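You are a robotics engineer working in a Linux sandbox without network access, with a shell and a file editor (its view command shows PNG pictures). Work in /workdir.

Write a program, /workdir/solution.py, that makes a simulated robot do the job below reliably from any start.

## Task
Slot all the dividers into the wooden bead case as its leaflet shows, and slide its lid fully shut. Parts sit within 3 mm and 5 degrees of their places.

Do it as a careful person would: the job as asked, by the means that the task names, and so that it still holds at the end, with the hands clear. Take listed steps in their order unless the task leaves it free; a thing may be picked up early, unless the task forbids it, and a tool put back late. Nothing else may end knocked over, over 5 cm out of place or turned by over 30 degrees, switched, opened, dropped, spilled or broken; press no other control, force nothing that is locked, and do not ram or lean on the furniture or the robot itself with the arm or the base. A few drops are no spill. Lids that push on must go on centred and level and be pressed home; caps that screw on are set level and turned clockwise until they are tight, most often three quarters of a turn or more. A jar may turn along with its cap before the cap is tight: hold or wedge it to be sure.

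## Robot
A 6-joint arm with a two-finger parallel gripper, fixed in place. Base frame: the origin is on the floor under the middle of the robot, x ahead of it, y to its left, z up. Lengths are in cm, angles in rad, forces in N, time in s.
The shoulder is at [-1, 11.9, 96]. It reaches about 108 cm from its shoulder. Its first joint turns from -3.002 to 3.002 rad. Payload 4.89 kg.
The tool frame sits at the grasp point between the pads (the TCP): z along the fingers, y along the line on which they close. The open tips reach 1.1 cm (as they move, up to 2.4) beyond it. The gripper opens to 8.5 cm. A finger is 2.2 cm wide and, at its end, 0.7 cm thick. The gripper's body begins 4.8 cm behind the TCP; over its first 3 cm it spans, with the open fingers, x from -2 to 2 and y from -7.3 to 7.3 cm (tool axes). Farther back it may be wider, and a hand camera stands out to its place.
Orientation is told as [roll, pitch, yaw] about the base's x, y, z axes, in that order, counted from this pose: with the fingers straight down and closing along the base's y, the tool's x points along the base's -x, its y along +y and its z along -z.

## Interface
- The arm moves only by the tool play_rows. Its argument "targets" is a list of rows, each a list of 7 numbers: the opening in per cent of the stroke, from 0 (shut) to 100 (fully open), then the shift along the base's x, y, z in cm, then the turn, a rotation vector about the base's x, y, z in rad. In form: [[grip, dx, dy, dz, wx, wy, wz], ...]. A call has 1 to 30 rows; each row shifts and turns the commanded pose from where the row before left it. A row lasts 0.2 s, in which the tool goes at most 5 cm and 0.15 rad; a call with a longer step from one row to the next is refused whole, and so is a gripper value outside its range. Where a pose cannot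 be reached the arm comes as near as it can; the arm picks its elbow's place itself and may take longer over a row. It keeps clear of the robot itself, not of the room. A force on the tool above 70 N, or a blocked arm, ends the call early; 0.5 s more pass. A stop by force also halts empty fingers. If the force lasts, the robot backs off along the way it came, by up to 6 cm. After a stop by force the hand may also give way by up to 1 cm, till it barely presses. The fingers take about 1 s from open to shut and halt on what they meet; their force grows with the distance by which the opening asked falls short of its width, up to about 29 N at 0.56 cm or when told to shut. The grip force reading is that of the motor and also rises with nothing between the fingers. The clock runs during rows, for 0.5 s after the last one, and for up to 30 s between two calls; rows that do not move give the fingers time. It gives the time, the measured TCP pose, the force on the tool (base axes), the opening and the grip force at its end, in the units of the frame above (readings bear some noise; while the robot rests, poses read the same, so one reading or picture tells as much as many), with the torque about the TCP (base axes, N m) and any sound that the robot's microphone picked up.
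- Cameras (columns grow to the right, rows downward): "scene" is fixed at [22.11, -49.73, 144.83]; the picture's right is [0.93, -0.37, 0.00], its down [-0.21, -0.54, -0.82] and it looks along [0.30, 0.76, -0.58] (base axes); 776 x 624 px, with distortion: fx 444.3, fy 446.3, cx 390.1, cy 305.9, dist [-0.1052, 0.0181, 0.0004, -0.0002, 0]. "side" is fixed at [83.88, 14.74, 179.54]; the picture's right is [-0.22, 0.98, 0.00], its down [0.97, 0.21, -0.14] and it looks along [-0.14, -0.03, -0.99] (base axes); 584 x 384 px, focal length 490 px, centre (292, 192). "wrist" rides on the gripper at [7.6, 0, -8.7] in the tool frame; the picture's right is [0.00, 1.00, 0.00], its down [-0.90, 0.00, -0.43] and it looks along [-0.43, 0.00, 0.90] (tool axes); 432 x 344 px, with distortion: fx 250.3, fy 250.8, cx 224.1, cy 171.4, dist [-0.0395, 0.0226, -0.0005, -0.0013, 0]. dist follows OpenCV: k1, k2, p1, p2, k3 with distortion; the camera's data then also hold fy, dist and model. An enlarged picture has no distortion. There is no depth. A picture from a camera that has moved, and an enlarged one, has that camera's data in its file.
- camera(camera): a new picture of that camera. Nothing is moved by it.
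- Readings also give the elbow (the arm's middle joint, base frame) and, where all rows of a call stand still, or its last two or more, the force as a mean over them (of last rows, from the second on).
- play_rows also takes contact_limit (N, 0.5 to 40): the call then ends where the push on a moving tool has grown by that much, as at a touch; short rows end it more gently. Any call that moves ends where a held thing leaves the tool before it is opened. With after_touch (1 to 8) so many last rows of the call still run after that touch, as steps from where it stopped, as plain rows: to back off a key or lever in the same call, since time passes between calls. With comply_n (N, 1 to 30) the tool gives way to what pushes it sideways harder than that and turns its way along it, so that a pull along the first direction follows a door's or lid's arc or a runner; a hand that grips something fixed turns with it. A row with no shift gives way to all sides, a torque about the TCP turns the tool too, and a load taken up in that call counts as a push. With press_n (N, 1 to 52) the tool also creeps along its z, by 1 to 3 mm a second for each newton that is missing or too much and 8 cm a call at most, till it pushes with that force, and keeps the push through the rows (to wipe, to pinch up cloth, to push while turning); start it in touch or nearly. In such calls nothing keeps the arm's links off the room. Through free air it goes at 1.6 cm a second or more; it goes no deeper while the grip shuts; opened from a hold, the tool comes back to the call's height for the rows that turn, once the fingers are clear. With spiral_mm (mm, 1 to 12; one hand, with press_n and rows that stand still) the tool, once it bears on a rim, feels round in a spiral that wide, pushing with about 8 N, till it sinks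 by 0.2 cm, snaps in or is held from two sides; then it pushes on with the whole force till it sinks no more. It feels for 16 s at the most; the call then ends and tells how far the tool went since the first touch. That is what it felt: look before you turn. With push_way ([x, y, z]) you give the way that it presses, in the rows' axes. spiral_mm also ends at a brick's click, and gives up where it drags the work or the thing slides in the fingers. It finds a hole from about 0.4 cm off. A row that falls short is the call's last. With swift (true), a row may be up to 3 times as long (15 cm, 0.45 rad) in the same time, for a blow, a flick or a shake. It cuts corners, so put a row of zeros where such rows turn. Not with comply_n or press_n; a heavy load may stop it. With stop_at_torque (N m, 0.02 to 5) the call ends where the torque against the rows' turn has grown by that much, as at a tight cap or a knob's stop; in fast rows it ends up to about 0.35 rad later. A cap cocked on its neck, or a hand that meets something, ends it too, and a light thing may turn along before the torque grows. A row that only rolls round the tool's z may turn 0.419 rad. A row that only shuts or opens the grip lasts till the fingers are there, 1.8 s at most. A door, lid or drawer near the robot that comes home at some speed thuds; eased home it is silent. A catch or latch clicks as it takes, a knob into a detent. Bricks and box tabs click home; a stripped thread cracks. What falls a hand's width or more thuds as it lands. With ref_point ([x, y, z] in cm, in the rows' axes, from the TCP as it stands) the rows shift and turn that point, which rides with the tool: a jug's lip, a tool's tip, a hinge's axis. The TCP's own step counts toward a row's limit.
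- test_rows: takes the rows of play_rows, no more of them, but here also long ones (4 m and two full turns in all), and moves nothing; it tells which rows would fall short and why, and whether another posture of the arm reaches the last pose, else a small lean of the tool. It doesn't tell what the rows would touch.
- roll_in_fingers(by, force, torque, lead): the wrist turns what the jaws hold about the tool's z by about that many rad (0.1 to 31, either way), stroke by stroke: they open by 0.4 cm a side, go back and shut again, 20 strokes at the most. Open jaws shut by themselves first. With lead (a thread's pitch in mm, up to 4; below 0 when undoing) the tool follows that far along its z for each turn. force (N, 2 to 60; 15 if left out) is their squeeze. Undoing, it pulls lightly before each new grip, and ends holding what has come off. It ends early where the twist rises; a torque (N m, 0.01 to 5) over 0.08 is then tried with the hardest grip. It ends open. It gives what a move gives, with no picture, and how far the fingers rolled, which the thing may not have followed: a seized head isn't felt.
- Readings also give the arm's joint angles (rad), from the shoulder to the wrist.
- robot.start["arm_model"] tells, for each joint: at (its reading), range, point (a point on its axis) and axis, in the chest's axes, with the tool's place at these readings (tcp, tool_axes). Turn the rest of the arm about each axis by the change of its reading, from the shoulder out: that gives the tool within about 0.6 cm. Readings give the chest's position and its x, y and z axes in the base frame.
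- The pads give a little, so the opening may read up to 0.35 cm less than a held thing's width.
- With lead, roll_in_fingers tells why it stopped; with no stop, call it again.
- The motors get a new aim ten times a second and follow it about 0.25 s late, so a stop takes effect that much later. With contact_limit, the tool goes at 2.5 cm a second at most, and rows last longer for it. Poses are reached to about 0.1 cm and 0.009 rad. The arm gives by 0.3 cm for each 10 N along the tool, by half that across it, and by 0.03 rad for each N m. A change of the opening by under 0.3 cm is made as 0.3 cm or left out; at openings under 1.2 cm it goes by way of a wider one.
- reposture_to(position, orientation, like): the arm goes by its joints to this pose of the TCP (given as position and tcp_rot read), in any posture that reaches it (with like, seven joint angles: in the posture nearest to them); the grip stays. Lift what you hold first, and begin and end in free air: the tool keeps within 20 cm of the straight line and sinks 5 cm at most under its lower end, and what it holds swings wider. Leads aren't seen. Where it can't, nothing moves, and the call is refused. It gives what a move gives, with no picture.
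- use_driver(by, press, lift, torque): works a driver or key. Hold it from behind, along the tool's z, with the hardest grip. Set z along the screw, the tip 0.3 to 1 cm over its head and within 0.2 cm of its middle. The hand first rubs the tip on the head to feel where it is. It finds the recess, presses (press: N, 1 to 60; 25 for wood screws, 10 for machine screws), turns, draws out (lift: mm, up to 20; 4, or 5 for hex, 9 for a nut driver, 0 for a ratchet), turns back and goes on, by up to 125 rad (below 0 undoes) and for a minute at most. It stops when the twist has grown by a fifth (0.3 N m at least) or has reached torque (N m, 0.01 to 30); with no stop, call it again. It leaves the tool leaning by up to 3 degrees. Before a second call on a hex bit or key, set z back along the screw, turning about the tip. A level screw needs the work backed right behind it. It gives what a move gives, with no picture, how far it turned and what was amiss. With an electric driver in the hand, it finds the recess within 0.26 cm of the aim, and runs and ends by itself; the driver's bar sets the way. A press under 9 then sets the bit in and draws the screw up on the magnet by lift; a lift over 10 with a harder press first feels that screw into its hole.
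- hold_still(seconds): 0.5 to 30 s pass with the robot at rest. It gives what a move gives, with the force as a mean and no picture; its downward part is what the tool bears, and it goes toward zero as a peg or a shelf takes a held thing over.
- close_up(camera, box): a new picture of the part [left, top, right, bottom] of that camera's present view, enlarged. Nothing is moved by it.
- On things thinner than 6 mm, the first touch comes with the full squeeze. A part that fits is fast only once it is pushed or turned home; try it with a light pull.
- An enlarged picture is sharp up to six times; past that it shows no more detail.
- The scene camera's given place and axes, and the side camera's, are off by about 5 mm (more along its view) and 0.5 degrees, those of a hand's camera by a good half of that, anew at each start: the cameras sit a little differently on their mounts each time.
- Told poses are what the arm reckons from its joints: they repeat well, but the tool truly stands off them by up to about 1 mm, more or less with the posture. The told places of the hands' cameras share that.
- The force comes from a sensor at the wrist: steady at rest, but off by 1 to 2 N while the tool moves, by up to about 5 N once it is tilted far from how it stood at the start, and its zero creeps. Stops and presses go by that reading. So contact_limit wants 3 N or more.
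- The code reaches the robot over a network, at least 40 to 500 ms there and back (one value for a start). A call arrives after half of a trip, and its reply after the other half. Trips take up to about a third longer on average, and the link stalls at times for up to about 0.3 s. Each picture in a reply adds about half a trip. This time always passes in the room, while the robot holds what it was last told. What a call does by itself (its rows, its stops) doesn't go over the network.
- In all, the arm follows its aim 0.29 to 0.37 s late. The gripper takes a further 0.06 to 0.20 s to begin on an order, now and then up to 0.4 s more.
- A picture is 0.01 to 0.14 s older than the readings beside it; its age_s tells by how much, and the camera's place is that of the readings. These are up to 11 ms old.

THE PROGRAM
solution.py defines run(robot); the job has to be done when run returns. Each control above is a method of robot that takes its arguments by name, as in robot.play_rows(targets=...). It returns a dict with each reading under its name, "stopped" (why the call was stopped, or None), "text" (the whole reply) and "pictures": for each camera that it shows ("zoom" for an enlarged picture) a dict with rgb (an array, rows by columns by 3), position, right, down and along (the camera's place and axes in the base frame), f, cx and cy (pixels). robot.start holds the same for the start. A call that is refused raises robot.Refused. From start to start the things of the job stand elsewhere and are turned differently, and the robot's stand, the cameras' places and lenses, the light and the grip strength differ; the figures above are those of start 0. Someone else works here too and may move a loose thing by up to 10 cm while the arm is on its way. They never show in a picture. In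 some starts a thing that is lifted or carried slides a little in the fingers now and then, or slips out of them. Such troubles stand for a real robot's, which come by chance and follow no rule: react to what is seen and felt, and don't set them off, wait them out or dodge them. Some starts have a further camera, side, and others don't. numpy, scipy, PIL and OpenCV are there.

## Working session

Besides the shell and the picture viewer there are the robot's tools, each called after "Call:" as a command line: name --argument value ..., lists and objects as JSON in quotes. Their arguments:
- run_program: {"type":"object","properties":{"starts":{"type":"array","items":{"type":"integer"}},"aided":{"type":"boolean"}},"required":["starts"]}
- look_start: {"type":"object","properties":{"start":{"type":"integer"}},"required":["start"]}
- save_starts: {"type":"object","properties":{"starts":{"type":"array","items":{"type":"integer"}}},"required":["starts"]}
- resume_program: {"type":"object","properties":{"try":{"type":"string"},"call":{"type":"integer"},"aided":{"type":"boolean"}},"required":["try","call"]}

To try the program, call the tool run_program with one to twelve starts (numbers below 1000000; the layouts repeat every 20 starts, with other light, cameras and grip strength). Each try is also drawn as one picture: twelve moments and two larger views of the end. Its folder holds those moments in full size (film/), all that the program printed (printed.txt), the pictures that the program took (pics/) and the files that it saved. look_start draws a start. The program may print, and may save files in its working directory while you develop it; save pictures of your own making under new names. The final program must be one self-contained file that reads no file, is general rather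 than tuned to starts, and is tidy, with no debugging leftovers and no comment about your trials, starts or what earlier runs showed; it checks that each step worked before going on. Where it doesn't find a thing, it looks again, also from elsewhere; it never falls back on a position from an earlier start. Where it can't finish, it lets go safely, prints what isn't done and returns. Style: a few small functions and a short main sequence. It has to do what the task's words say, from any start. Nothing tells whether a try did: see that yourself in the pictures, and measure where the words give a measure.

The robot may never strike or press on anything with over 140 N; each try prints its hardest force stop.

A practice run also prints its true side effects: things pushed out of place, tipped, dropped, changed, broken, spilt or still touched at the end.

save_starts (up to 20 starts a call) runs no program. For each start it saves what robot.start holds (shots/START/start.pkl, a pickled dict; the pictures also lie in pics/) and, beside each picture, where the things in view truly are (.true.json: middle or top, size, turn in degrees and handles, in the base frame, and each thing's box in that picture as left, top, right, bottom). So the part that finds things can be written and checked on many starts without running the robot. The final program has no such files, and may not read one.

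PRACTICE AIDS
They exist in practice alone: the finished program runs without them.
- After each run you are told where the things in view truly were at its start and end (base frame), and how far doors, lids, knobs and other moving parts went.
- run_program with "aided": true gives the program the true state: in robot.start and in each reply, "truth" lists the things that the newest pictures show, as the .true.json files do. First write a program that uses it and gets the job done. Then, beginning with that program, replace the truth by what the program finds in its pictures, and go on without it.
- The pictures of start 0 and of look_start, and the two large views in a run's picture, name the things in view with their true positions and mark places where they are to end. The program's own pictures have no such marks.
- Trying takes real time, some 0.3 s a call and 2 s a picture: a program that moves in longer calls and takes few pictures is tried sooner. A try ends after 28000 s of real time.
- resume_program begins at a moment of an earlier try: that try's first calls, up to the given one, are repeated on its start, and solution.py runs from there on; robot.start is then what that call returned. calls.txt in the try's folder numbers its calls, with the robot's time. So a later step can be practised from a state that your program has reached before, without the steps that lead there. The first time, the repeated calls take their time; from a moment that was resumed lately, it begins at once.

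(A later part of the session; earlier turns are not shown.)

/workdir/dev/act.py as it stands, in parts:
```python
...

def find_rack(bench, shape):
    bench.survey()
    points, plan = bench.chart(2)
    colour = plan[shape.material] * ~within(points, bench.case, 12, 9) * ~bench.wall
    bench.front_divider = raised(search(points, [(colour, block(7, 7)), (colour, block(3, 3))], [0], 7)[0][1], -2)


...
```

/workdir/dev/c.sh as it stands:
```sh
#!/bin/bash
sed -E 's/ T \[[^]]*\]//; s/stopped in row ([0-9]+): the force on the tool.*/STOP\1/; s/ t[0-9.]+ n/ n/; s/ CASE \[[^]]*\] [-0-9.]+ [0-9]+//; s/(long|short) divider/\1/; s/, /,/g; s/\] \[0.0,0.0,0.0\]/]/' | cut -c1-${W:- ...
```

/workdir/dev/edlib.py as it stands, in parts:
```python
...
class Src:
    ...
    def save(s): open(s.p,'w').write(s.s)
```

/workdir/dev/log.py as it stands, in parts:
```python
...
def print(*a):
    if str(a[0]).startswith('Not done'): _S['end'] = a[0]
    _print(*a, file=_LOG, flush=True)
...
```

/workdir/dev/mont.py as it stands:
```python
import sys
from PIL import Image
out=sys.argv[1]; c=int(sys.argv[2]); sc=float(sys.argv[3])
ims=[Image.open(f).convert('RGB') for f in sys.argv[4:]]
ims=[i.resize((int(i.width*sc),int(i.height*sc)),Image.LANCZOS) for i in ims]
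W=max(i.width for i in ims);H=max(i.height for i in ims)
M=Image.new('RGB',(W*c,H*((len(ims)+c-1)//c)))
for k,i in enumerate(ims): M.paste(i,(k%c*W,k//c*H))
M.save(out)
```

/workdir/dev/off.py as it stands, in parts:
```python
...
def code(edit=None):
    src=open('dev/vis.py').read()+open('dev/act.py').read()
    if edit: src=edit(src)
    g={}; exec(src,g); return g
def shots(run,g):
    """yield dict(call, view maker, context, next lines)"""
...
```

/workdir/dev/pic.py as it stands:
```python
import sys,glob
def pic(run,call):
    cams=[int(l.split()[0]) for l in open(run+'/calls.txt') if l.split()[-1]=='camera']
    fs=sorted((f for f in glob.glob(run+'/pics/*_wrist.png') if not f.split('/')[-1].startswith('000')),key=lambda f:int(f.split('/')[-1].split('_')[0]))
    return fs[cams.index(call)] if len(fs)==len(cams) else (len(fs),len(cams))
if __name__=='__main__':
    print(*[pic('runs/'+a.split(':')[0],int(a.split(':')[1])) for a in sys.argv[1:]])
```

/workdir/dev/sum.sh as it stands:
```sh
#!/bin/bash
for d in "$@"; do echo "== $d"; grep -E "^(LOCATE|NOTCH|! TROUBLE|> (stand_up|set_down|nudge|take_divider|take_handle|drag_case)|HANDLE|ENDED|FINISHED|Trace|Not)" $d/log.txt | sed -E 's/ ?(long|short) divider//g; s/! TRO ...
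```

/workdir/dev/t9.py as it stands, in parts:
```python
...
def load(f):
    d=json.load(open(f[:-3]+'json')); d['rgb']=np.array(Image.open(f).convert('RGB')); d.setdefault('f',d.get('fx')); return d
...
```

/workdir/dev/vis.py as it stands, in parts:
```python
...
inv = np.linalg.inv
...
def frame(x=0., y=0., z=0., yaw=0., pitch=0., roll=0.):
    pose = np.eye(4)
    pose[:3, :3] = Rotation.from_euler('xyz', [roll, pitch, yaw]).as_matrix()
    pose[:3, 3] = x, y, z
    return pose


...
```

```bash
cd /workdir; sed -i "s/| sed -E 's/| grep -v 'held as it should' | sed -E 's/" dev/sum.sh; W=230 dev/sum.sh runs/023_start155 runs/023_start153; grep -h "^MOVED" runs/023*/log.txt | grep -v rack
```

```text
== runs/023_start155

> take_divider | top 0.38 | 
> take_divider | ! slot_in INJECTED in row 5: LEFT | ! find_loose a is lost | 
> take_divider | ! true_up stopped in row 3: LEFT | 
LOCATE 1 [61.97, 10.13, 76.67] [17.1, -14.1, 86.9] TRUE ([62.0, 10.2, 76.5], 18.0, 91) | > set_down | ! pick_up the isn't held upright | 
LOCATE 2 [60.99, -7.12, 74.44] [11.3, -2.3, -89.2] TRUE ([61.1, -7.1, 74.4], 12.0, 90) | U 0.01 | L 0.67 | > stand_up | top 0.42 | 
> take_divider | ! slot_in INJECTED in row 10: LEFT | 
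LOCATE 3 [59.24, 34.32, 74.34] [-89.7, -0.4, -82.0] TRUE ([59.1, 34.3, 74.1], -90.0, 90) | > nudge | ! pick_up the lies out of grasp | 
LOCATE 4 [59.27, 34.48, 74.23] [-90.0, 0.0, -82.9] TRUE ([59.2, 34.6, 74.1], -91.0, 90) | > nudge | ! pick_up the lies out of grasp | 
LOCATE 5 [59.3, 36.58, 74.32] [-90.3, 0.1, -79.0] TRUE ([59.2, 36.7, 74.1], -91.0, 90) | ! pick_up the fingers missed the | 
LOCATE 6 [58.08, 36.59, 74.14] [-90.8, 0.2, -86.9] TRUE ([58.0, 36.8, 74.1], -92.0, 90) | > set_down | ! pick_up the isn't held upright | 
LOCATE 7 [60.99, -6.95, 74.39] [11.7, 1.4, 82.9] TRUE ([60.9, -7.0, 74.4], 12.0, 90) | U 0.01 | L 0.54 | > stand_up | top 0.0 | 
> take_divider | top 0.0 | 
> take_divider | ! slot_in INJECTED in row 9: LEFT | 
LOCATE 8 [58.35, 33.56, 74.55] [-92.0, 0.5, -74.4] TRUE ([58.2, 33.6, 74.4], -92.0, 102) | > nudge | ! pick_up the lies out of grasp | 
LOCATE 9 [58.35, 33.52, 74.54] [-91.8, 0.0, -74.0] TRUE ([58.2, 33.6, 74.4], -92.0, 102) | > nudge | ! pick_up the lies out of grasp | 
LOCATE 10 [58.24, 33.6, 74.39] [-92.0, 0.2, -77.6] TRUE ([58.2, 33.6, 74.1], -92.0, 90) | > nudge | ! pick_up the lies out of grasp | 
LOCATE 11 [58.36, 34.85, 74.37] [-91.3, 0.0, -76.8] TRUE ([58.3, 35.0, 74.1], -92.0, 90) | ! pick_up the fingers missed the | 
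LOCATE 12 [58.42, 34.88, 74.55] [-92.5, 1.2, -73.7] TRUE ([58.3, 35.0, 74.1], -92.0, 90) | ! pick_up the fingers missed the | 
LOCATE 13 [58.37, 34.9, 74.38] [-92.0, 0.1, -76.3] TRUE ([58.3, 35.0, 74.1], -92.0, 90) | > nudge | ! pick_up the lies out of grasp | 
LOCATE 14 [58.58, 34.8, 74.12] [-92.0, 0.3, -88.1] TRUE ([58.5, 35.0, 74.1], -92.0, 90) | ! pick_up the fingers missed the | 
LOCATE 15 [58.49, 34.87, 74.43] [-91.6, 0.4, -75.6] TRUE ([58.5, 35.0, 74.1], -92.0, 90) | ! pick_up the fingers missed the | 
LOCATE 16 [58.56, 34.84, 74.34] [-91.9, 0.1, -77.8] TRUE ([58.5, 35.0, 74.1], -92.0, 90) | > nudge | ! pick_up the lies out of grasp | 
LOCATE 17 [59.02, 34.84, 74.5] [-91.9, 1.4, -76.8] TRUE ([58.9, 35.0, 74.1], -92.0, 90) | ! pick_up the fingers missed the | 
LOCATE 18 [59.01, 34.9, 74.31] [-91.6, -0.1, -81.4] TRUE ([58.9, 35.0, 74.1], -92.0, 90) | ! pick_up the fingers missed the | 
LOCATE 19 [57.63, 34.96, 74.3] [-91.4, -0.0, -79.9] TRUE ([57.6, 35.0, 74.1], -91.0, 90) | > nudge | ! pick_up the lies out of grasp | 
LOCATE 20 [56.74, 34.86, 74.27] [-91.2, -0.0, -81.0] TRUE ([56.7, 35.1, 74.1], -92.0, 90) | > set_down | ! pick_up the isn't held upright | Not done: 3 dividers aren't in, and the lid isn't shut (the isn't held upright). | Not don

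== runs/023_start153

> take_divider | ! slot_in INJECTED in row 10: LEFT | 
LOCATE 1 [63.84, 27.69, 76.33] [-65.5, 1.6, -66.6] TRUE ([63.9, 27.7, 75.7], -64.0, 90) | > set_down | ! pick_up the isn't held upright | 
LOCATE 2 [62.1, -9.11, 74.52] [11.6, -1.6, 82.8] TRUE ([62.1, -9.1, 74.3], 12.0, 86) | ! pick_up the fingers missed the | 
LOCATE 3 [62.01, -8.55, 74.44] [9.7, -2.0, 88.2] TRUE ([62.1, -8.5, 74.3], 10.0, 85) | ! pick_up the fingers missed the | 
LOCATE 4 [61.69, -7.06, 74.29] [7.1, -1.1, 88.5] TRUE ([61.8, -7.0, 74.1], 7.0, 90) | > nudge | ! pick_up the lies out of grasp | 
LOCATE 5 [61.85, -7.74, 74.37] [6.4, -1.6, 88.6] TRUE ([61.9, -7.8, 74.1], 7.0, 90) | ! pick_up the fingers missed the | 
LOCATE 6 [61.83, -7.49, 74.21] [4.9, -0.6, -88.3] TRUE ([61.9, -7.5, 74.1], 5.0, 90) | ! pick_up the fingers missed the | 
LOCATE 7 [61.88, -6.85, 74.28] [4.6, -1.2, -89.7] TRUE ([61.8, -6.9, 74.1], 5.0, 90) | > nudge | ! pick_up the lies out of grasp | 
LOCATE 8 [62.03, -6.86, 74.34] [4.6, -1.6, -90.0] TRUE ([62.1, -6.8, 74.1], 5.0, 90) | > set_down | ! pick_up the isn't held upright | 
LOCATE 9 [61.96, -9.04, 74.5] [11.5, -1.0, 85.1] TRUE ([62.0, -9.0, 74.4], 12.0, 85) | ! pick_up the fingers missed the | 
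LOCATE 10 [62.04, -8.89, 74.6] [9.0, -2.3, 84.0] TRUE ([62.1, -8.9, 74.4], 10.0, 82) | ! pick_up the fingers missed the | 
LOCATE 11 [62.12, -8.76, 74.49] [7.0, -0.8, 85.3] TRUE ([62.1, -8.8, 74.4], 7.0, 90) | > nudge | ! pick_up the lies out of grasp | 
LOCATE 12 [62.07, -8.63, 74.54] [6.5, -0.7, -88.2] TRUE ([62.1, -8.6, 74.4], 7.0, 90) | U 0.0 | L 0.7 | > stand_up | top 0.38 | 
> take_divider | ! slot_in INJECTED in row 9: LEFT | 
LOCATE 13 [61.44, 37.12, 76.91] [-66.1, -9.5, 31.1] TRUE ([61.6, 37.0, 76.7], -66.0, 32) | ! pick_up the fingers missed the | 
LOCATE 14 [61.61, 37.14, 77.25] [-65.4, -11.0, 3.3] TRUE ([61.6, 37.1, 76.8], -65.0, 9) | ! pick_up the fingers missed the | 
LOCATE 15 [61.77, 37.33, 77.22] [-64.8, -11.0, 3.5] TRUE ([61.8, 37.2, 76.8], -65.0, 9) | > nudge | ! pick_up the lies out of grasp | 
LOCATE 16 [61.77, 37.36, 77.2] [-64.6, -11.3, 4.7] TRUE ([61.8, 37.2, 76.8], -65.0, 9) | ! pick_up the fingers missed the | 
LOCATE 17 [61.97, 37.42, 77.27] [-65.3, -12.0, 2.7] TRUE ([62.0, 37.3, 76.8], -65.0, 9) | ! pick_up the fingers missed the | 
LOCATE 18 [62.14, 37.54, 77.17] [-64.6, -11.4, 3.4] TRUE ([62.1, 37.4, 76.8], -64.0, 9) | > nudge | ! pick_up the lies out of grasp | 
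LOCATE 19 [62.14, 37.43, 77.17] [-64.8, -11.0, 2.7] TRUE ([62.1, 37.4, 76.8], -64.0, 9) | ! pick_up the fingers missed the | 
LOCATE 20 [62.34, 37.64, 77.09] [-64.8, -10.9, 4.2] TRUE ([62.3, 37.5, 76.8], -65.0, 9) | ! pick_up the fingers missed the | 
LOCATE 21 [62.51, 37.64, 77.03] [-58.3, -10.9, -5.8] TRUE ([62.5, 37.6, 76.8], -58.0, 9) | > nudge | ! pick_up the lies out of grasp | 
LOCATE 22 [62.16, 37.47, 77.25] [-58.4, -10.9, 14.0] TRUE ([62.2, 37.4, 76.8], -58.0, 15) | > set_down | ! pick_up the isn't held upright | 
LOCATE 23 [61.79, -8.22, 74.55] [11.3, -1.6, 86.3] TRUE ([61.8, -8.2, 74.4], 12.0, 90) | top 0.47 | 
> take_divider | top 0.0 | 
> take_divider | ! slot_in INJECTED in row 5: LEFT | 
LOCATE 24 [63.69, 31.25, 75.87] [-78.5, -0.4, 87.0] TRUE ([63.5, 31.2, 75.7], -79.0, 90) | U 0.0 | L 0.65 | > stand_up | top 0.0 | 
> take_divider | ! slot_in INJECTED in row 14: LEFT | 
LOCATE 25 [61.12, 32.63, 75.78] [2.0, -3.9, -72.8] TRUE ([61.0, 32.6, 75.4], 2.0, 117) | ! pick_up the fingers missed the | 
LOCATE 26 [61.0, 31.91, 75.1] [4.1, -4.2, -86.6] TRUE ([60.9, 31.9, 74.7], 4.0, 90) | > set_down | ! pick_up the isn't held upright | 
LOCATE 27 [61.75, -9.17, 74.35] [12.3, 0.6, -84.7] TRUE ([61.8, -9.2, 74.4], 12.0, 90) | U 0.65 | L 0.0 | > stand_up | top 0.0 | 
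> take_divider | ! slot_in INJECTED in row 6: LEFT | 
LOCATE 28 [65.57, 34.46, 75.98] [-62.0, -1.8, 89.3] TRUE ([65.5, 34.5, 75.7], -62.0, 90) | U 0.0 | L 0.62 | > stand_up | top 0.0 | 
> take_divider | top 0.0 | 
LOCATE 29 lid [60.61, -18.4, 75.23] [99.5, -3.4, -52.0] TRUE ([56.7, -19.0, 74.9], 99.0, 0) | HANDLE [-27.43, 3.68, 0.3] [0.4, 0.0, 0.0] | > drag_case | 
LOCATE 30 lid [60.58, -18.4, 75.27] [99.6, -0.8, -47.8] TRUE ([56.7, -19.0, 74.9], 99.0, 0) | HANDLE [-27.02, -9.13, 0.3] [14.8, 0.0, 0.0] | 
> take_handle | 
LOCATE 31 lid [64.87, 8.47, 78.62] [82.0, 1.7, 43.7] TRUE ([60.9, 8.8, 78.2], 84.0, 1) | HANDLE [0.02, -10.76, 3.57] [-0.5, -0.9, 0.1] | 
LOCATE 32 lid [57.91, 9.14, 78.5] [82.5, -0.6, -51.4] TRUE ([53.9, 9.5, 78.2], 85.0, 0) | HANDLE [0.1, -4.27, 3.64] [0.1, -0.5, -0.4] | FINISHED | 
```

```bash
cd /workdir; f=runs/023_start155/log.txt; for k in 9 11 12 14 17 18; do n=$(grep -n "^LOCATE $k " $f | cut -d: -f1); sed -n "$n,$((n+9))p" $f | grep -vE "^(>|<|    )" | awk '/TROUBLE/{exit} {print}' | dev/c.sh; done; grep -E "MOVED divider rack" $f | tr '\n' ' '; python3 - <<'EOF'
import pickle
d=pickle.load(open('/workdir/runs/023_start155/stray11.pkl','rb'))
for t in d['truth']:
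    if 'rack' in t['name'] or 'divider' in t['name']: print(t['name'],t['centre'],t['size'],t['yaw'])
print([(n,p[:3,3].round(1)) for n,p in d['dividers']])
EOF
```

```text
LOCATE 9 short [58.35,33.52,74.54] [-91.8,0.0,-74.0] TRUE ([58.2,33.6,74.4],-92.0,102)
  361 n6 [58.32,33.48,80.94] [-0.002,0.0,-1.602] F [0.2,-0.5,0.1] gap 0.0 
  362 n23 [58.36,33.51,77.07] [0.0,0.0,-1.602] F [0.4,-0.7,1.1] gap 0.0 STOP22
  363 n7 [60.38,33.4,77.02] [-0.002,0.0,-1.602] F [-0.3,-0.6,-0.2] gap 0.0 
LOCATE 11 short [58.36,34.85,74.37] [-91.3,0.0,-76.8] TRUE ([58.3,35.0,74.1],-92.0,90)
  385 n5 [58.49,40.43,80.99] [0.003,-0.002,-1.6] F [-0.5,-0.6,-0.4] gap 3.81 
  386 n30 [58.53,40.43,77.81] [0.003,0.0,-1.6] F [0.4,-1.0,0.2] gap 3.81 STOP18
  387 n1 [58.54,40.43,77.84] [0.003,0.0,-1.6] F [0.3,-0.8,0.4] gap 3.81 
LOCATE 12 short [58.42,34.88,74.55] [-92.5,1.2,-73.7] TRUE ([58.3,35.0,74.1],-92.0,90)
  397 n5 [58.63,40.36,81.06] [-0.003,0.003,-1.613] F [-0.1,-0.2,-0.1] gap 3.81 
  398 n30 [58.63,40.34,77.87] [-0.003,0.005,-1.613] F [0.1,-0.3,0.5] gap 3.81 STOP18
  399 n1 [58.63,40.34,77.87] [-0.003,0.005,-1.613] F [0.0,-0.3,0.3] gap 3.81 
LOCATE 14 short [58.58,34.8,74.12] [-92.0,0.3,-88.1] TRUE ([58.5,35.0,74.1],-92.0,90)
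  421 n5 [58.73,40.32,81.01] [-0.002,-0.005,-1.609] F [-0.2,-0.3,-0.3] gap 3.81 
  422 n30 [58.69,40.35,77.83] [0.0,-0.005,-1.609] F [0.2,-0.8,0.1] gap 3.81 STOP19
  423 n1 [58.7,40.35,77.83] [0.0,-0.004,-1.609] F [0.4,-0.6,0.1] gap 3.81 
LOCATE 17 short [59.02,34.84,74.5] [-91.9,1.4,-76.8] TRUE ([58.9,35.0,74.1],-92.0,90)
  457 n5 [59.21,40.35,81.04] [0.002,0.002,-1.609] F [0.6,-0.6,0.1] gap 3.81 
  458 n30 [59.25,40.37,77.85] [0.003,0.002,-1.609] F [0.0,-0.7,0.9] gap 3.81 STOP18
  459 n1 [59.26,40.37,77.86] [0.003,0.002,-1.609] F [0.3,-0.4,0.6] gap 3.81 
LOCATE 18 short [59.01,34.9,74.31] [-91.6,-0.1,-81.4] TRUE ([58.9,35.0,74.1],-92.0,90)
  469 n5 [59.17,40.39,81.1] [-0.002,-0.003,-1.604] F [0.3,-0.7,0.7] gap 3.81 
  470 n30 [59.21,40.43,76.84] [0.0,-0.001,-1.604] F [0.1,-0.9,0.6] gap 3.81 STOP25
  471 n1 [59.18,40.39,76.98] [0.002,-0.002,-1.595] F [2.0,0.6,2.9] gap 0.0 
  472 n1 [59.14,40.38,76.85] [0.002,-0.002,-1.595] F [-0.1,-0.7,0.2] gap 3.81 
MOVED divider rack [-1.7, 0.0, 0.0, -0.2, 0.0] since 33 MOVED divider rack [-1.8, 0.0, 0.0, -0.2, 0.0] since 185 MOVED divider rack [-1.1, 0.1, 0.0, 0.2, 0.0] since 228 MOVED divider rack [0.5, 0.0, 0.0, 0.0, 0.0] since 408 MOVED divider rack [0.2, 0.0, 0.0, 0.0, 0.0] since 444 MOVED divider rack [-0.3, 0.0, 0.0, 0.0, 0.0] since 468 long divider [62.5, 7.3, 75.8] [17.9, 0.3, 2.8] 21.0
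long divider [61.1, 10.8, 75.8] [17.9, 0.3, 2.8] 21.0
short divider [67.2, 11.2, 75.8] [11.9, 0.3, 2.8] -69.0
short divider [56.4, 6.9, 75.8] [11.9, 0.3, 2.8] -69.0
short divider [58.3, 35.0, 74.1] [11.9, 0.3, 2.8] -92.0
short divider [73.1, 34.2, 76.0] [11.9, 0.3, 2.8] -92.0
short divider [79.1, 34.0, 76.0] [11.9, 0.3, 2.8] -92.0
divider rack [70.1, 34.3, 74.8] [10.0, 20.8, 1.6] -92.0
[('short divider', array([72.7, 34.4, 74.6])), ('short divider', array([78.4, 33.8, 74.6])), ('long divider', array([62.5,  7.2, 74.4])), ('long divider', array([61.1, 10.7, 74.4])), ('short divider', array([67.2, 11.1, 74.4])), ('short divider', array([56.4,  6.9, 74.4]))]
```

```bash
cd /workdir; python3 - <<'EOF'
import pickle,numpy as np
from PIL import Image
ims=[]
for r,k in (('155',9),('155',12),('153',14),('153',3)):
    d=pickle.load(open(f'/workdir/runs/023_start{r}/stray{k:02d}.pkl','rb'))
    ims.append(np.hstack([np.clip(v['rgb']*1.3,0,255).astype(np.uint8)[:260] for v in d['views']]))
Image.fromarray(np.vstack(ims)).save('/tmp/m.png')
EOF
```

```text
(no output)
```

View /tmp/m.png

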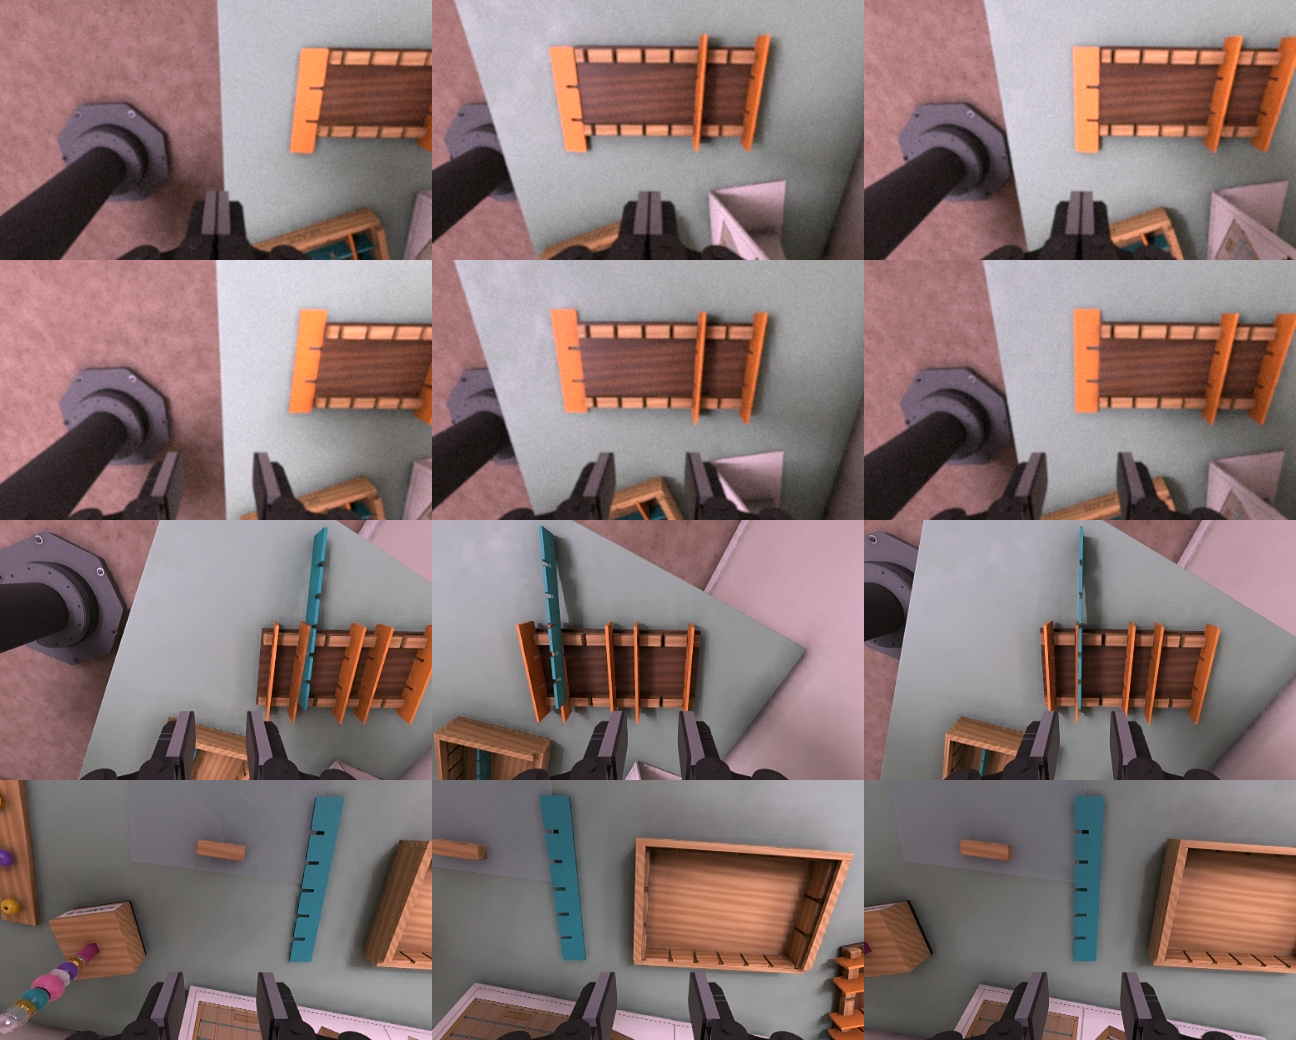

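```bash
cd /workdir; f=runs/023_start153/log.txt; for k in 13 14 15 16 17 19 21 22 25; do n=$(grep -n "^LOCATE $k " $f | cut -d: -f1); sed -n "$n,$((n+9))p" $f | grep -vE "^(>|<|    )" | awk '/TROUBLE/{exit} {print}' | dev/c.sh; done;  python3 - <<'EOF'
import pickle
d=pickle.load(open('/workdir/runs/023_start153/stray14.pkl','rb'))
for t in d['truth']:
    if 'rack' in t['name'] or 'divider' in t['name']: print(t['name'],t['centre'],t['size'],t['yaw'],t['tilt'],t['foot_top_z'])
print([(n,p[:3,3].round(1).tolist()) for n,p in d['dividers']])
EOF
W=200 dev/sum.sh runs/023_start1{49,47,57,42} | grep -v "^> take_divider | top"
```

```text
LOCATE 13 long [61.44,37.12,76.91] [-66.1,-9.5,31.1] TRUE ([61.6,37.0,76.7],-66.0,32)
  264 n6 [61.24,37.49,81.4] [-0.007,-0.166,-1.153] F [-1.0,0.5,0.1] gap 2.68 
  265 n12 [61.29,37.55,79.07] [-0.007,-0.166,-1.153] F [-0.8,-0.4,0.3] gap 2.68 
  266 n1 [61.26,37.53,79.18] [-0.007,-0.166,-1.152] F [-1.6,-0.1,2.2] gap 0.6 
  267 n1 [61.28,37.52,79.07] [-0.007,-0.166,-1.152] F [-0.8,0.0,-0.2] gap 2.68 
LOCATE 14 long [61.61,37.14,77.25] [-65.4,-11.0,3.3] TRUE ([61.6,37.1,76.8],-65.0,9)
  277 n6 [61.22,38.01,81.58] [0.003,-0.19,-1.142] F [-1.1,0.2,-0.2] gap 1.48 
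  278 n12 [61.24,37.97,79.27] [0.003,-0.19,-1.142] F [-0.6,0.6,-0.5] gap 1.48 
  279 n1 [61.23,37.97,79.29] [0.003,-0.19,-1.142] F [-1.6,0.1,-0.5] gap 0.56 
  280 n1 [61.23,37.97,79.29] [0.003,-0.19,-1.142] F [-0.8,0.8,-0.5] gap 1.48 
LOCATE 15 long [61.77,37.33,77.22] [-64.8,-11.0,3.5] TRUE ([61.8,37.2,76.8],-65.0,9)
  290 n5 [61.14,38.68,83.6] [0.0,-0.002,-1.127] F [-0.7,0.8,-0.1] gap 0.0 
  291 n30 [61.18,38.72,80.53] [0.0,-0.003,-1.127] F [-0.9,0.5,0.6] gap 0.0 STOP18
  292 n12 [59.74,41.83,80.4] [0.0,-0.003,-1.127] F [-0.7,-0.4,-0.7] gap 0.0 
LOCATE 16 long [61.77,37.36,77.2] [-64.6,-11.3,4.7] TRUE ([61.8,37.2,76.8],-65.0,9)
  302 n6 [62.0,36.76,81.75] [0.002,-0.199,-1.127] F [-1.0,0.5,-0.6] gap 1.48 
  303 n12 [62.0,36.81,79.46] [0.002,-0.199,-1.127] F [-1.0,0.6,0.0] gap 1.48 
  304 n1 [61.99,36.8,79.47] [0.0,-0.199,-1.129] F [-1.8,0.2,0.0] gap 0.56 
  305 n1 [61.99,36.8,79.47] [0.0,-0.199,-1.129] F [-0.8,1.0,-0.4] gap 1.56 
LOCATE 17 long [61.97,37.42,77.27] [-65.3,-12.0,2.7] TRUE ([62.0,37.3,76.8],-65.0,9)
  315 n6 [61.53,38.33,81.51] [0.0,-0.206,-1.139] F [-1.3,0.8,-0.4] gap 1.56 
  316 n12 [61.53,38.36,79.21] [0.0,-0.206,-1.139] F [-1.1,0.7,0.0] gap 1.56 
  317 n1 [61.51,38.35,79.21] [0.0,-0.206,-1.139] F [-2.1,0.4,-0.2] gap 0.56 
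  318 n1 [61.51,38.35,79.21] [0.0,-0.206,-1.139] F [-1.2,0.9,0.2] gap 1.48 
LOCATE 19 long [62.14,37.43,77.17] [-64.8,-11.0,2.7] TRUE ([62.1,37.4,76.8],-64.0,9)
  340 n6 [62.18,37.39,81.65] [0.0,-0.187,-1.131] F [-1.0,0.9,-0.6] gap 1.4 
  341 n12 [62.12,37.41,79.33] [0.002,-0.187,-1.131] F [-1.5,0.3,-0.4] gap 1.4 
  342 n1 [62.1,37.4,79.34] [0.002,-0.195,-1.134] F [-2.1,-0.5,0.4] gap 0.56 
  343 n1 [62.16,37.44,79.35] [0.001,-0.195,-1.126] F [-1.7,0.6,-0.4] gap 1.48 
LOCATE 21 long [62.51,37.64,77.03] [-58.3,-10.9,-5.8] TRUE ([62.5,37.6,76.8],-58.0,9)
  366 n5 [60.93,40.15,83.36] [0.002,-0.005,-1.017] F [-1.3,0.3,-0.4] gap 0.0 
  367 n30 [60.94,40.1,80.34] [0.004,-0.005,-1.017] F [-1.2,0.5,0.4] gap 0.0 STOP18
  368 n7 [59.31,39.08,80.28] [0.004,-0.004,-1.017] F [-0.4,0.5,-0.7] gap 0.0 
LOCATE 22 long [62.16,37.47,77.25] [-58.4,-10.9,14.0] TRUE ([62.2,37.4,76.8],-58.0,15)
  378 n6 [61.12,39.15,81.35] [-0.003,-0.19,-1.021] F [-1.2,0.7,-0.8] gap 2.0 
  379 n12 [61.09,39.16,79.01] [-0.002,-0.192,-1.021] F [-1.6,1.0,-0.2] gap 2.0 
  380 n1 [61.09,39.15,79.01] [-0.002,-0.19,-1.021] F [-1.6,0.8,-0.2] gap 0.28 
  381 n5 [61.08,39.15,81.01] [-0.002,-0.192,-1.021] F [-1.4,0.8,-1.6] gap 0.28 
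  382 n30 [60.41,-9.35,83.36] [0.474,0.0,0.209] F [-1.9,0.2,-0.2] gap 0.28 
  383 n1 [60.39,-9.29,83.11] [0.599,-0.003,0.208] F [-2.7,-0.6,-0.1] gap 0.28 
  384 n27 [60.44,-9.3,77.53] [0.597,-0.001,0.209] F [-2.4,-0.1,-0.1] gap 0.28 STOP21
LOCATE 25 short [61.12,32.63,75.78] [2.0,-3.9,-72.8] TRUE ([61.0,32.6,75.4],2.0,117)
  541 n5 [62.01,32.63,81.17] [-0.003,-0.071,0.038] F [-1.7,0.0,0.7] gap 3.8 
  542 n24 [62.13,32.7,77.95] [-0.003,-0.071,0.038] F [-1.3,0.5,0.3] gap 3.8 STOP18
  543 n1 [62.12,32.71,77.95] [-0.003,-0.073,0.038] F [-1.9,0.3,-0.1] gap 0.0 
  544 n1 [62.12,32.71,77.95] [-0.003,-0.073,0.038] F [-1.7,0.4,0.2] gap 3.8 
long divider [58.2, 9.0, 75.8] [17.9, 0.3, 2.8] -81.0 0 [74.4, 77.2]
long divider [61.6, 37.1, 76.8] [17.9, 0.3, 2.8] -65.0 9 [74.0, 79.6]
short divider [60.9, 30.3, 76.0] [11.9, 0.3, 2.8] -65.0 8 [74.6, 77.4]
short divider [63.7, 31.7, 76.0] [11.9, 0.3, 2.8] -65.0 0 [74.6, 77.4]
short divider [69.1, 34.2, 76.0] [11.9, 0.3, 2.8] -65.0 0 [74.6, 77.4]
short divider [71.9, 35.5, 76.0] [11.9, 0.3, 2.8] -65.0 0 [74.6, 77.4]
short divider [77.3, 38.0, 76.0] [11.9, 0.3, 2.8] -65.0 0 [74.6, 77.4]
divider rack [69.2, 34.2, 74.8] [10.0, 20.8, 1.6] -65.0 0 [74.0, 75.6]
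[('short divider', [61.3, 30.6, 74.6]), ('short divider', [64.2, 32.1, 74.6]), ('short divider', [69.4, 34.3, 74.6]), ('short divider', [76.9, 39.4, 74.6]), ('long divider', [58.2, 9.0, 74.4])]
== runs/023_start149

> take_divider | ! slot_in INJECTED in row 5: LEFT | 
LOCATE 1 [68.97, 19.19, 76.49] [88.7, -1.9, 5.5] TRUE ([69.1, 19.2, 76.0], -91.0, 0) | top 0.24 | 
> take_divider | ! slot_in INJECTED in row 13: LEFT | 
LOCATE 2 [70.11, 18.98, 77.29] [-45.0, -0.7, -12.0] TRUE ([70.0, 19.1, 77.0], -45.0, 0) | top 0.0 | 
> take_divider | ! slot_in INJECTED in row 8: LEFT | 
LOCATE 3 [68.57, 18.92, 75.82] [88.6, -2.7, 86.8] TRUE ([68.5, 19.0, 75.7], -91.0, 90) | U 0.6 | L 0.01 | > stand_up | top 0.0 | 
LOCATE 4 lid [66.32, -25.4, 75.26] [8.5, 3.3, -44.6] TRUE ([66.9, -29.4, 74.9], -171.0, 0) | HANDLE [-17.04, -9.09, 0.3] [138.9, 0.0, 0.0] | > drag_case | 
LOCATE 5 lid [66.32, -25.48, 75.18] [9.8, -1.1, -43.7] TRUE ([66.9, -29.4, 74.9], -171.0, 0) | HANDLE [-6.87, -17.34, 0.3] [167.1, 0.0, 0.0] | 
> take_handle | 
LOCATE 6 lid [70.36, -16.97, 78.38] [19.0, -1.3, 44.7] TRUE ([68.8, -13.3, 78.2], 22.0, 1) | HANDLE [0.05, -11.08, 3.48] [0.0, -1.1, 0.1] | 
LOCATE 7 lid [67.78, -10.32, 78.62] [21.1, 1.0, -48.9] TRUE ([66.3, -6.6, 78.2], 21.0, 0) | HANDLE [0.05, -4.24, 3.57] [0.3, -0.1, 1.1] | FINISHED | 

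== runs/023_start147

> take_divider | ! slot_in INJECTED in row 13: LEFT | 
LOCATE 1 [62.8, 33.85, 74.4] [-81.3, -0.6, -79.0] TRUE ([62.9, 33.9, 74.1], -80.0, 90) | > set_down | ! pick_up the isn't held upright | 
LOCATE 2 [59.95, -8.09, 74.66] [-0.4, -1.1, -88.2] TRUE ([60.0, -8.1, 74.4], 0.0, 90) | U 0.01 | L 0.57 | > stand_up | top 0.34 | 
> take_divider | ! slot_in INJECTED in row 4: LEFT | ! find_loose a is lost | 
> take_divider | ! slot_in INJECTED in row 10: LEFT | 
LOCATE 3 [62.08, 33.57, 75.11] [-43.6, -8.6, -88.0] TRUE ([61.9, 33.7, 75.0], -44.0, 90) | > set_down | ! pick_up the isn't held upright | 
LOCATE 4 [61.41, -7.63, 74.44] [11.4, 0.8, -86.8] TRUE ([61.3, -7.6, 74.4], 12.0, 90) | U 0.01 | L 0.59 | > stand_up | top 0.0 | 
> take_divider | ! slot_in INJECTED in row 14: LEFT | 
LOCATE 5 [63.94, 33.24, 76.36] [-25.0, -1.4, 0.3] TRUE ([63.7, 33.4, 76.0], -25.0, 0) | top 0.0 | 
> take_divider | ! slot_in INJECTED in row 6: LEFT | 
LOCATE 6 [65.97, 33.92, 75.73] [-78.7, -1.2, 87.0] TRUE ([65.9, 33.9, 75.7], -79.0, 90) | U 0.0 | L 0.52 | > stand_up | top 0.0 | 
LOCATE 7 lid [66.13, -16.07, 75.26] [4.4, 7.4, -46.4] TRUE ([65.8, -12.1, 74.9], 4.0, 0) | HANDLE [-26.57, -3.61, 0.3] [-95.7, 0.0, 0.0] | > drag_case | 
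LOCATE 8 lid [66.09, -16.13, 75.19] [4.8, -3.4, -48.7] TRUE ([65.8, -12.1, 74.9], 4.0, 0) | HANDLE [-17.29, 24.64, 0.3] [-152.8, 0.0, 0.0] | 
> take_handle | 
LOCATE 9 lid [63.95, 23.35, 78.39] [159.6, -0.4, -42.3] TRUE ([62.4, 19.8, 78.2], 158.0, 1) | HANDLE [0.06, -11.01, 3.56] [0.8, 0.9, -1.1] | 
LOCATE 10 lid [61.16, 16.65, 78.6] [157.6, 1.4, -44.8] TRUE ([59.6, 13.1, 78.2], 157.0, 0) | HANDLE [-0.03, -4.29, 3.67] [-0.2, 0.7, -2.5] | FINISHED | 

== runs/023_start157

> take_divider | ! slot_in INJECTED in row 10: LEFT | 
LOCATE 1 [60.85, 28.52, 75.03] [-59.7, 5.2, 81.6] TRUE ([60.9, 28.4, 75.5], -61.0, 87) | > set_down | ! pick_up the isn't held upright | 
LOCATE 2 [57.61, 17.4, 74.15] [11.8, 0.1, -85.9] TRUE ([57.5, 17.4, 74.1], 12.0, 90) | U 0.0 | L 0.6 | > stand_up | top 0.0 | 
> take_divider | ! slot_in INJECTED in row 10: LEFT | 
LOCATE 3 [59.06, 29.73, 76.8] [-65.1, -4.9, 41.8] TRUE ([59.0, 29.7, 76.8], -63.0, 144) | > set_down | ! pick_up the isn't held upright | 
LOCATE 4 [58.56, -15.52, 74.38] [14.3, 2.3, -86.1] TRUE ([58.4, -15.6, 74.4], 15.0, 93) | U 0.0 | L 0.57 | > stand_up | top 0.0 | 
> take_divider | ! slot_in INJECTED in row 16: LEFT | 
LOCATE 5 [58.31, 33.69, 77.64] [-2.4, -18.5, 88.8] TRUE ([58.6, 33.7, 77.4], -3.0, 80) | ! pick_up the fingers missed the | 
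LOCATE 6 [58.69, 32.57, 77.09] [-2.4, -14.3, -87.5] TRUE ([58.4, 32.5, 76.9], -4.0, 78) | > set_down | ! pick_up the isn't held upright | 
LOCATE 7 [57.52, -16.35, 74.4] [-13.2, -2.3, -86.6] TRUE ([57.5, -16.4, 74.4], -12.0, 90) | U 0.01 | L 0.59 | > stand_up | top 0.0 | 
> take_divider | ! slot_in INJECTED in row 6: LEFT | 
LOCATE 8 [58.98, 35.5, 75.51] [-59.5, -4.0, 40.8] TRUE ([58.6, 35.6, 76.0], -59.0, 0) | top 0.0 | 
> take_divider | ! slot_in INJECTED in row 4: LEFT | 
LOCATE 9 [64.79, 37.93, 75.35] [-60.0, 0.4, 40.8] TRUE ([64.8, 37.4, 76.0], -59.0, 0) | top 0.0 | 
LOCATE 10 lid [58.57, -25.61, 75.25] [71.3, 1.1, -49.6] TRUE ([54.7, -24.5, 74.9], 73.0, 0) | HANDLE [24.07, -11.89, 0.3] [141.8, 0.0, 0.0] | 
LOCATE 11 lid [58.5, -25.55, 75.12] [73.4, -0.7, -42.8] TRUE ([54.7, -24.5, 74.9], 73.0, 0) | HANDLE [24.07, -11.88, 0.3] [141.7, 0.0, 0.0] | 
> take_handle | 
LOCATE 12 lid [50.91, -2.62, 78.45] [111.0, 4.3, -44.8] TRUE ([54.7, -1.2, 78.2], -69.0, 1) | HANDLE [0.02, -10.84, 3.52] [-0.1, -1.4, 2.1] | 
LOCATE 13 lid [57.59, 0.02, 78.49] [107.4, 0.4, -50.2] TRUE ([61.4, 1.4, 78.2], -69.0, 0) | HANDLE [0.03, -4.28, 3.56] [-0.4, -1.3, 0.9] | FINISHED | 

== runs/023_start142

> take_divider | ! slot_in INJECTED in row 8: LEFT | 
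LOCATE 1 [72.26, 32.77, 76.01] [85.8, -2.1, 74.5] TRUE ([72.4, 32.8, 75.7], -95.0, 90) | > set_down | ! pick_up the isn't held upright | 
LOCATE 2 [63.92, -5.52, 74.38] [-36.2, -1.2, 86.3] TRUE ([64.0, -5.6, 74.3], 144.0, 90) | U 0.0 | L 0.66 | > stand_up | top 0.3 | 
> take_divider | ! slot_in INJECTED in row 9: LEFT | 
LOCATE 3 [68.01, 33.5, 77.27] [59.6, 0.1, 9.4] TRUE ([67.9, 33.4, 77.0], -121.0, 0) | top 0.0 | 
> take_divider | 
! take_divider the has moved | 
> take_divider | 
! take_divider the has moved | 
> take_divider | 
! take_divider the has moved | 
> take_divider | 
! take_divider the has moved | 
> take_divider | 
! take_divider the has moved | 
> take_divider | 
! take_divider the has moved | 
> take_divider | 
! take_divider the has moved | 
> take_divider | 
! take_divider the has moved | 
> take_divider | 
! take_divider the has moved | 
> take_divider | 
! take_divider the has moved | 
> take_divider | 
! take_divider the has moved | 
> take_divider | 
! take_divider the has moved | 
LOCATE 4 lid [74.7, -14.57, 75.3] [95.9, 2.8, 44.0] TRUE ([78.7, -14.0, 74.9], -81.0, 0) | HANDLE [-20.55, 14.83, 0.3] [135.2, 0.0, 0.0] | > drag_case | 
LOCATE 5 lid [74.8, -14.58, 75.23] [100.1, 4.1, -49.9] TRUE ([78.7, -14.0, 74.9], -81.0, 0) | HANDLE [-22.26, 13.77, 0.3] [135.1, 0.0, 0.0] | 
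> take_handle | 
LOCATE 6 lid [71.5, 18.45, 78.45] [143.6, -2.0, -45.6] TRUE ([69.1, 15.3, 78.2], 144.0, 1) | HANDLE [-0.04, -10.99, 3.54] [-0.2, 0.7, -1.6] | 
LOCATE 7 lid [67.28, 12.83, 78.51] [145.7, -0.9, -51.3] TRUE ([64.9, 9.6, 78.2], 144.0, 0) | HANDLE [0.02, -4.29, 3.62] [-0.1, 0.9, -2.7] | FINISHED | 
```

```bash
cd /workdir; f=runs/023_start142/log.txt; n=$(grep -n "has moved" $f | head -1 | cut -d: -f1); sed -n "$((n-12)),$((n+1))p" $f | dev/c.sh; grep -B1 "has moved" $f | grep fit | dev/c.sh | cut -c1-130; n=$(grep -n "has moved" $f | tail -1 | cut -d: -f1); sed -n "$((n)),$((n+14))p" $f | dev/c.sh; c=$(grep -B2 "has moved" $f | grep camera | head -1 | awk '{print $1}'); python3 dev/mont.py /tmp/m.png 2 1.5 $(python3 dev/pic.py 023_start142:$((c-2)) 023_start142:$c)
```

```text
  218 n1 [62.11,13.27,80.54] [0.003,-0.004,0.93] F [-0.1,0.0,-0.4] gap 0.0 
< press_home 0.0
> fill_slot short
> take_divider short
> sight_rack short
  219 n21 [68.29,35.48,99.58] [-0.003,0.002,1.499] F [0.0,0.4,-0.2] gap 1.27 
  220 camera 
    search [(0.93,[82.2,32.2],82),(0.88,[76.4,32.8],86),(0.78,[73.8,33.2],84)]
    search [(0.0,[49.8,9.1],0),(0.0,[49.8,9.3],0),(0.0,[49.8,9.4],0)]
  221 n6 [73.65,32.79,81.81] [-0.005,0.002,1.465] F [-0.4,0.1,0.0] gap 1.27 
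  222 camera  HELD short [0.16,-0.31,-5.81] yaw -95.0 tilt 8
    fit short [73.77,33.11,74.59] [87.7,0.0,0.0] d [-0.04,-0.02,0.0] [3.7,0.0,0.0] share 0.38 n [18,6,1] err 0.739
! TROUBLE in take_divider the short has moved
  223 n3 [73.65,32.78,84.43] [0.0,-0.004,1.464] F [0.1,0.3,-0.5] gap 1.27 
    fit short [73.77,33.11,74.59] [87.7,0.0,0.0] d [-0.04,-0.02,0.0] [3.7,0.0,0.0] share 0.38 n [18,6,1] err 0.739
    fit short [74.07,32.29,74.59] [81.9,0.0,0.0] d [0.02,0.28,0.0] [-4.1,0.0,0.0] share 0.30 n [19,0,0] err 0.750
    fit short [73.97,31.84,74.59] [83.6,0.0,0.0] d [0.02,0.39,0.0] [-2.4,0.0,0.0] share 0.43 n [28,0,0] err 0.649
    fit short [74.04,32.29,74.59] [82.8,0.0,0.0] d [0.02,0.31,0.0] [-3.2,0.0,0.0] share 0.37 n [23,0,0] err 0.717
    fit short [74.27,33.33,74.59] [81.0,0.0,0.0] d [1.06,0.19,0.0] [-3.0,0.0,0.0] share 0.51 n [13,5,10] err 0.615
    fit short [74.02,31.99,74.59] [83.0,0.0,0.0] d [0.02,0.34,0.0] [-3.0,0.0,0.0] share 0.36 n [23,0,0] err 0.702
    fit short [74.25,33.31,74.59] [81.3,0.0,0.0] d [0.89,0.2,0.0] [-2.7,0.0,0.0] share 0.49 n [14,4,10] err 0.616
    fit short [74.07,32.44,74.59] [82.3,0.0,0.0] d [0.02,0.28,0.0] [-3.7,0.0,0.0] share 0.30 n [19,0,0] err 0.764
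    fit short [74.26,33.37,74.59] [81.2,0.0,0.0] d [1.11,0.21,0.0] [-2.8,0.0,0.0] share 0.51 n [13,5,10] err 0.583
    fit short [74.06,32.29,74.59] [82.6,0.0,0.0] d [0.02,0.29,0.0] [-3.4,0.0,0.0] share 0.33 n [21,0,0] err 0.745
    fit short [74.23,33.32,74.59] [81.3,0.0,0.0] d [0.9,0.22,0.0] [-2.7,0.0,0.0] share 0.49 n [15,4,9] err 0.596
    fit short [74.08,32.29,74.59] [82.4,0.0,0.0] d [0.02,0.28,0.0] [-3.6,0.0,0.0] share 0.33 n [21,0,0] err 0.734
! TROUBLE in take_divider the short has moved
  278 n3 [74.29,31.83,84.46] [-0.002,0.0,1.498] F [0.2,0.3,-0.1] gap 1.27 
> fill_slot short
> take_divider short
> sight_rack short
  279 n5 [74.45,34.3,99.53] [-0.005,0.0,1.506] F [-0.4,0.0,-0.6] gap 1.27 
  280 camera 
    search [(0.86,[82.3,31.8],84),(0.73,[74.4,32.4],84),(0.71,[77.0,32.1],84)]
    search [(0.0,[50.3,8.4],0),(0.0,[50.3,8.6],0),(0.0,[50.3,8.7],0)]
  281 n6 [74.24,32.02,81.75] [-0.003,-0.002,1.473] F [-0.2,0.3,-0.2] gap 1.27 
  282 camera  HELD short [0.84,0.34,-5.75] yaw -95.0 tilt 8
    fit short [74.29,33.27,74.59] [81.0,0.0,0.0] d [0.86,0.15,0.0] [-3.0,0.0,0.0] share 0.51 n [15,4,10] err 0.595
  283 n1 [74.2,32.92,80.57] [-0.003,0.0,1.417] F [0.4,0.2,-0.1] gap 1.27 
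  284 n7 [74.2,32.91,77.55] [-0.003,-0.002,1.417] F [-0.3,0.1,-0.1] gap 1.27 
  285 n1 [74.19,32.91,77.56] [-0.003,-0.002,1.419] F [-0.6,0.3,0.0] gap 0.28 
```

View /tmp/m.png

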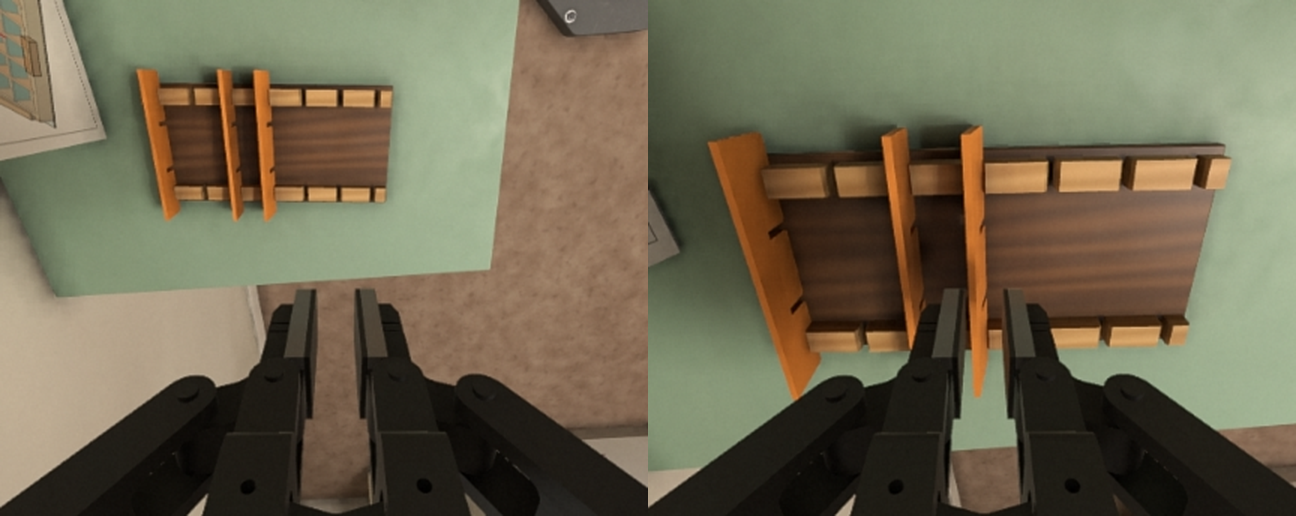

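```bash
cd /workdir; cat > dev/t13.py <<'EOF'
import sys,re,glob,json; sys.path.insert(0,'dev')
import numpy as np, off
g=off.code(); frame,carry,inv=g['frame'],g['carry'],np.linalg.inv
E=[]
for run in sorted(glob.glob('runs/02[023]*')):
    for s in off.shots(run,g):
        m=re.match(r'    fit (long|short) divider (\[[^]]*\]) (\[[^]]*\]) d (\[[^]]*\]) (\[[^]]*\]) share ([0-9.]+)',s['next'][0])
        ts=re.findall(r'HELD \w+ divider (\[[^]]*\]) yaw ([-0-9.]+) tilt (\d+)',s['line'])
        if m and s['ctx'].startswith(('sight_rack','find_rack')) and ts:
            shape=g['LONG'] if m[1]=='long' else g['SHORT']
            pose=frame(*eval(m[2]),*np.radians(eval(m[3])))@inv(frame(*eval(m[4]),*np.radians(eval(m[5])))); v=s['view']()
            fs=[g['fit']([v],shape,pose@frame(y=1.4*lean,roll=lean),g['LEVEL'],(1.2,0.6,0.3,0.15)) for lean in (0,0.13,-0.13)]
            f=min(fs,key=lambda f:f.error)
            t=ts[0]; e=(inv(v.hand)@f.pose@frame(z=1.4))[:3,3]-eval(t[0]); ey=np.degrees(g['wrap'](g['yaw_of'](f.pose)-np.radians(float(t[1])),np.pi))
            E.append((*e[:2],ey,f.share))
            if int(t[2]) or f is not fs[0] or f.share<0.8: print(run[5:],s['call'],'tilt',t[2],'old',m[6],[round(x.share,2).item() for x in fs],[x is f for x in fs].index(True),e[:2].round(2),round(ey,1))
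E=np.array(E); print(len(E),E.mean(0).round(2),E.std(0).round(2),abs(E).max(0).round(2))
EOF
python3 dev/t13.py
```

```text
020_start108 104 tilt 0 old 0.67 [0.67, 0.58, 0.29] 0 [-0.61  0.11] -0.4
020_start114 103 tilt 0 old 0.58 [0.58, 0.61, 0.21] 0 [-0.52 -0.05] -0.2
020_start114 140 tilt 0 old 0.47 [0.47, 0.2, 0.23] 0 [-1.68 -0.07] -0.2
020_start114 145 tilt 0 old 0.58 [0.58, 0.59, 0.21] 0 [-0.62 -0.05] -0.2
022_start135 142 tilt 0 old 0.67 [0.67, 0.28, 0.56] 0 [-0.73  0.08] -0.3
023_start142 222 tilt 8 old 0.38 [0.38, 0.94, 0.3] 1 [0.17 0.07] 0.5
023_start142 227 tilt 8 old 0.30 [0.3, 0.98, 0.38] 1 [0.14 0.09] 0.3
023_start142 232 tilt 8 old 0.43 [0.43, 0.63, 0.23] 1 [-1.07  0.07] 0.2
023_start142 237 tilt 8 old 0.37 [0.38, 1.0, 0.31] 1 [0.12 0.08] 0.4
023_start142 242 tilt 8 old 0.51 [0.49, 1.0, 0.7] 1 [0.14 0.07] 0.3
023_start142 247 tilt 8 old 0.36 [0.36, 1.0, 0.28] 1 [0.14 0.06] 0.5
023_start142 252 tilt 8 old 0.49 [0.49, 1.0, 0.73] 1 [0.13 0.07] 0.3
023_start142 257 tilt 8 old 0.30 [0.56, 1.0, 0.51] 1 [0.13 0.08] 0.4
023_start142 262 tilt 8 old 0.51 [0.28, 1.0, 0.63] 1 [0.15 0.07] 0.4
023_start142 267 tilt 8 old 0.33 [0.34, 1.0, 0.48] 1 [0.12 0.06] 0.3
023_start142 272 tilt 8 old 0.49 [0.49, 1.0, 0.76] 1 [0.13 0.09] 0.3
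023_start142 277 tilt 8 old 0.33 [0.33, 1.0, 0.35] 1 [0.13 0.05] 0.4
023_start142 282 tilt 8 old 0.51 [0.49, 1.0, 0.84] 1 [0.13 0.04] 0.3
023_start142 309 tilt 0 old 0.65 [0.65, 0.61, 0.2] 0 [-0.98  0.06] 0.5
023_start147 276 tilt 8 old 0.69 [0.67, 0.46, 1.0] 2 [0.16 0.  ] 0.1
023_start147 328 tilt 0 old 0.68 [0.68, 0.31, 0.56] 0 [-0.65 -0.1 ] -0.4
023_start153 435 tilt 0 old 0.66 [0.66, 0.18, 0.54] 0 [-0.86 -0.06] -0.9
023_start153 466 tilt 6 old 0.91 [0.93, 0.54, 0.71] 0 [ 0.14 -0.22] -0.4
023_start155 296 tilt 0 old 0.68 [0.68, 0.3, 0.54] 0 [-0.72 -0.01] -0.5
023_start157 247 tilt 8 old 0.95 [0.95, 0.57, 0.64] 0 [ 0.13 -0.18] -0.6
023_start157 335 tilt 6 old 0.51 [0.51, 0.72, 0.95] 2 [ 0.03 -0.02] -0.4
113 [0.11 0.02 0.01 0.95] [0.37 0.07 0.45 0.11] [1.68 0.22 1.28 1.  ]
```

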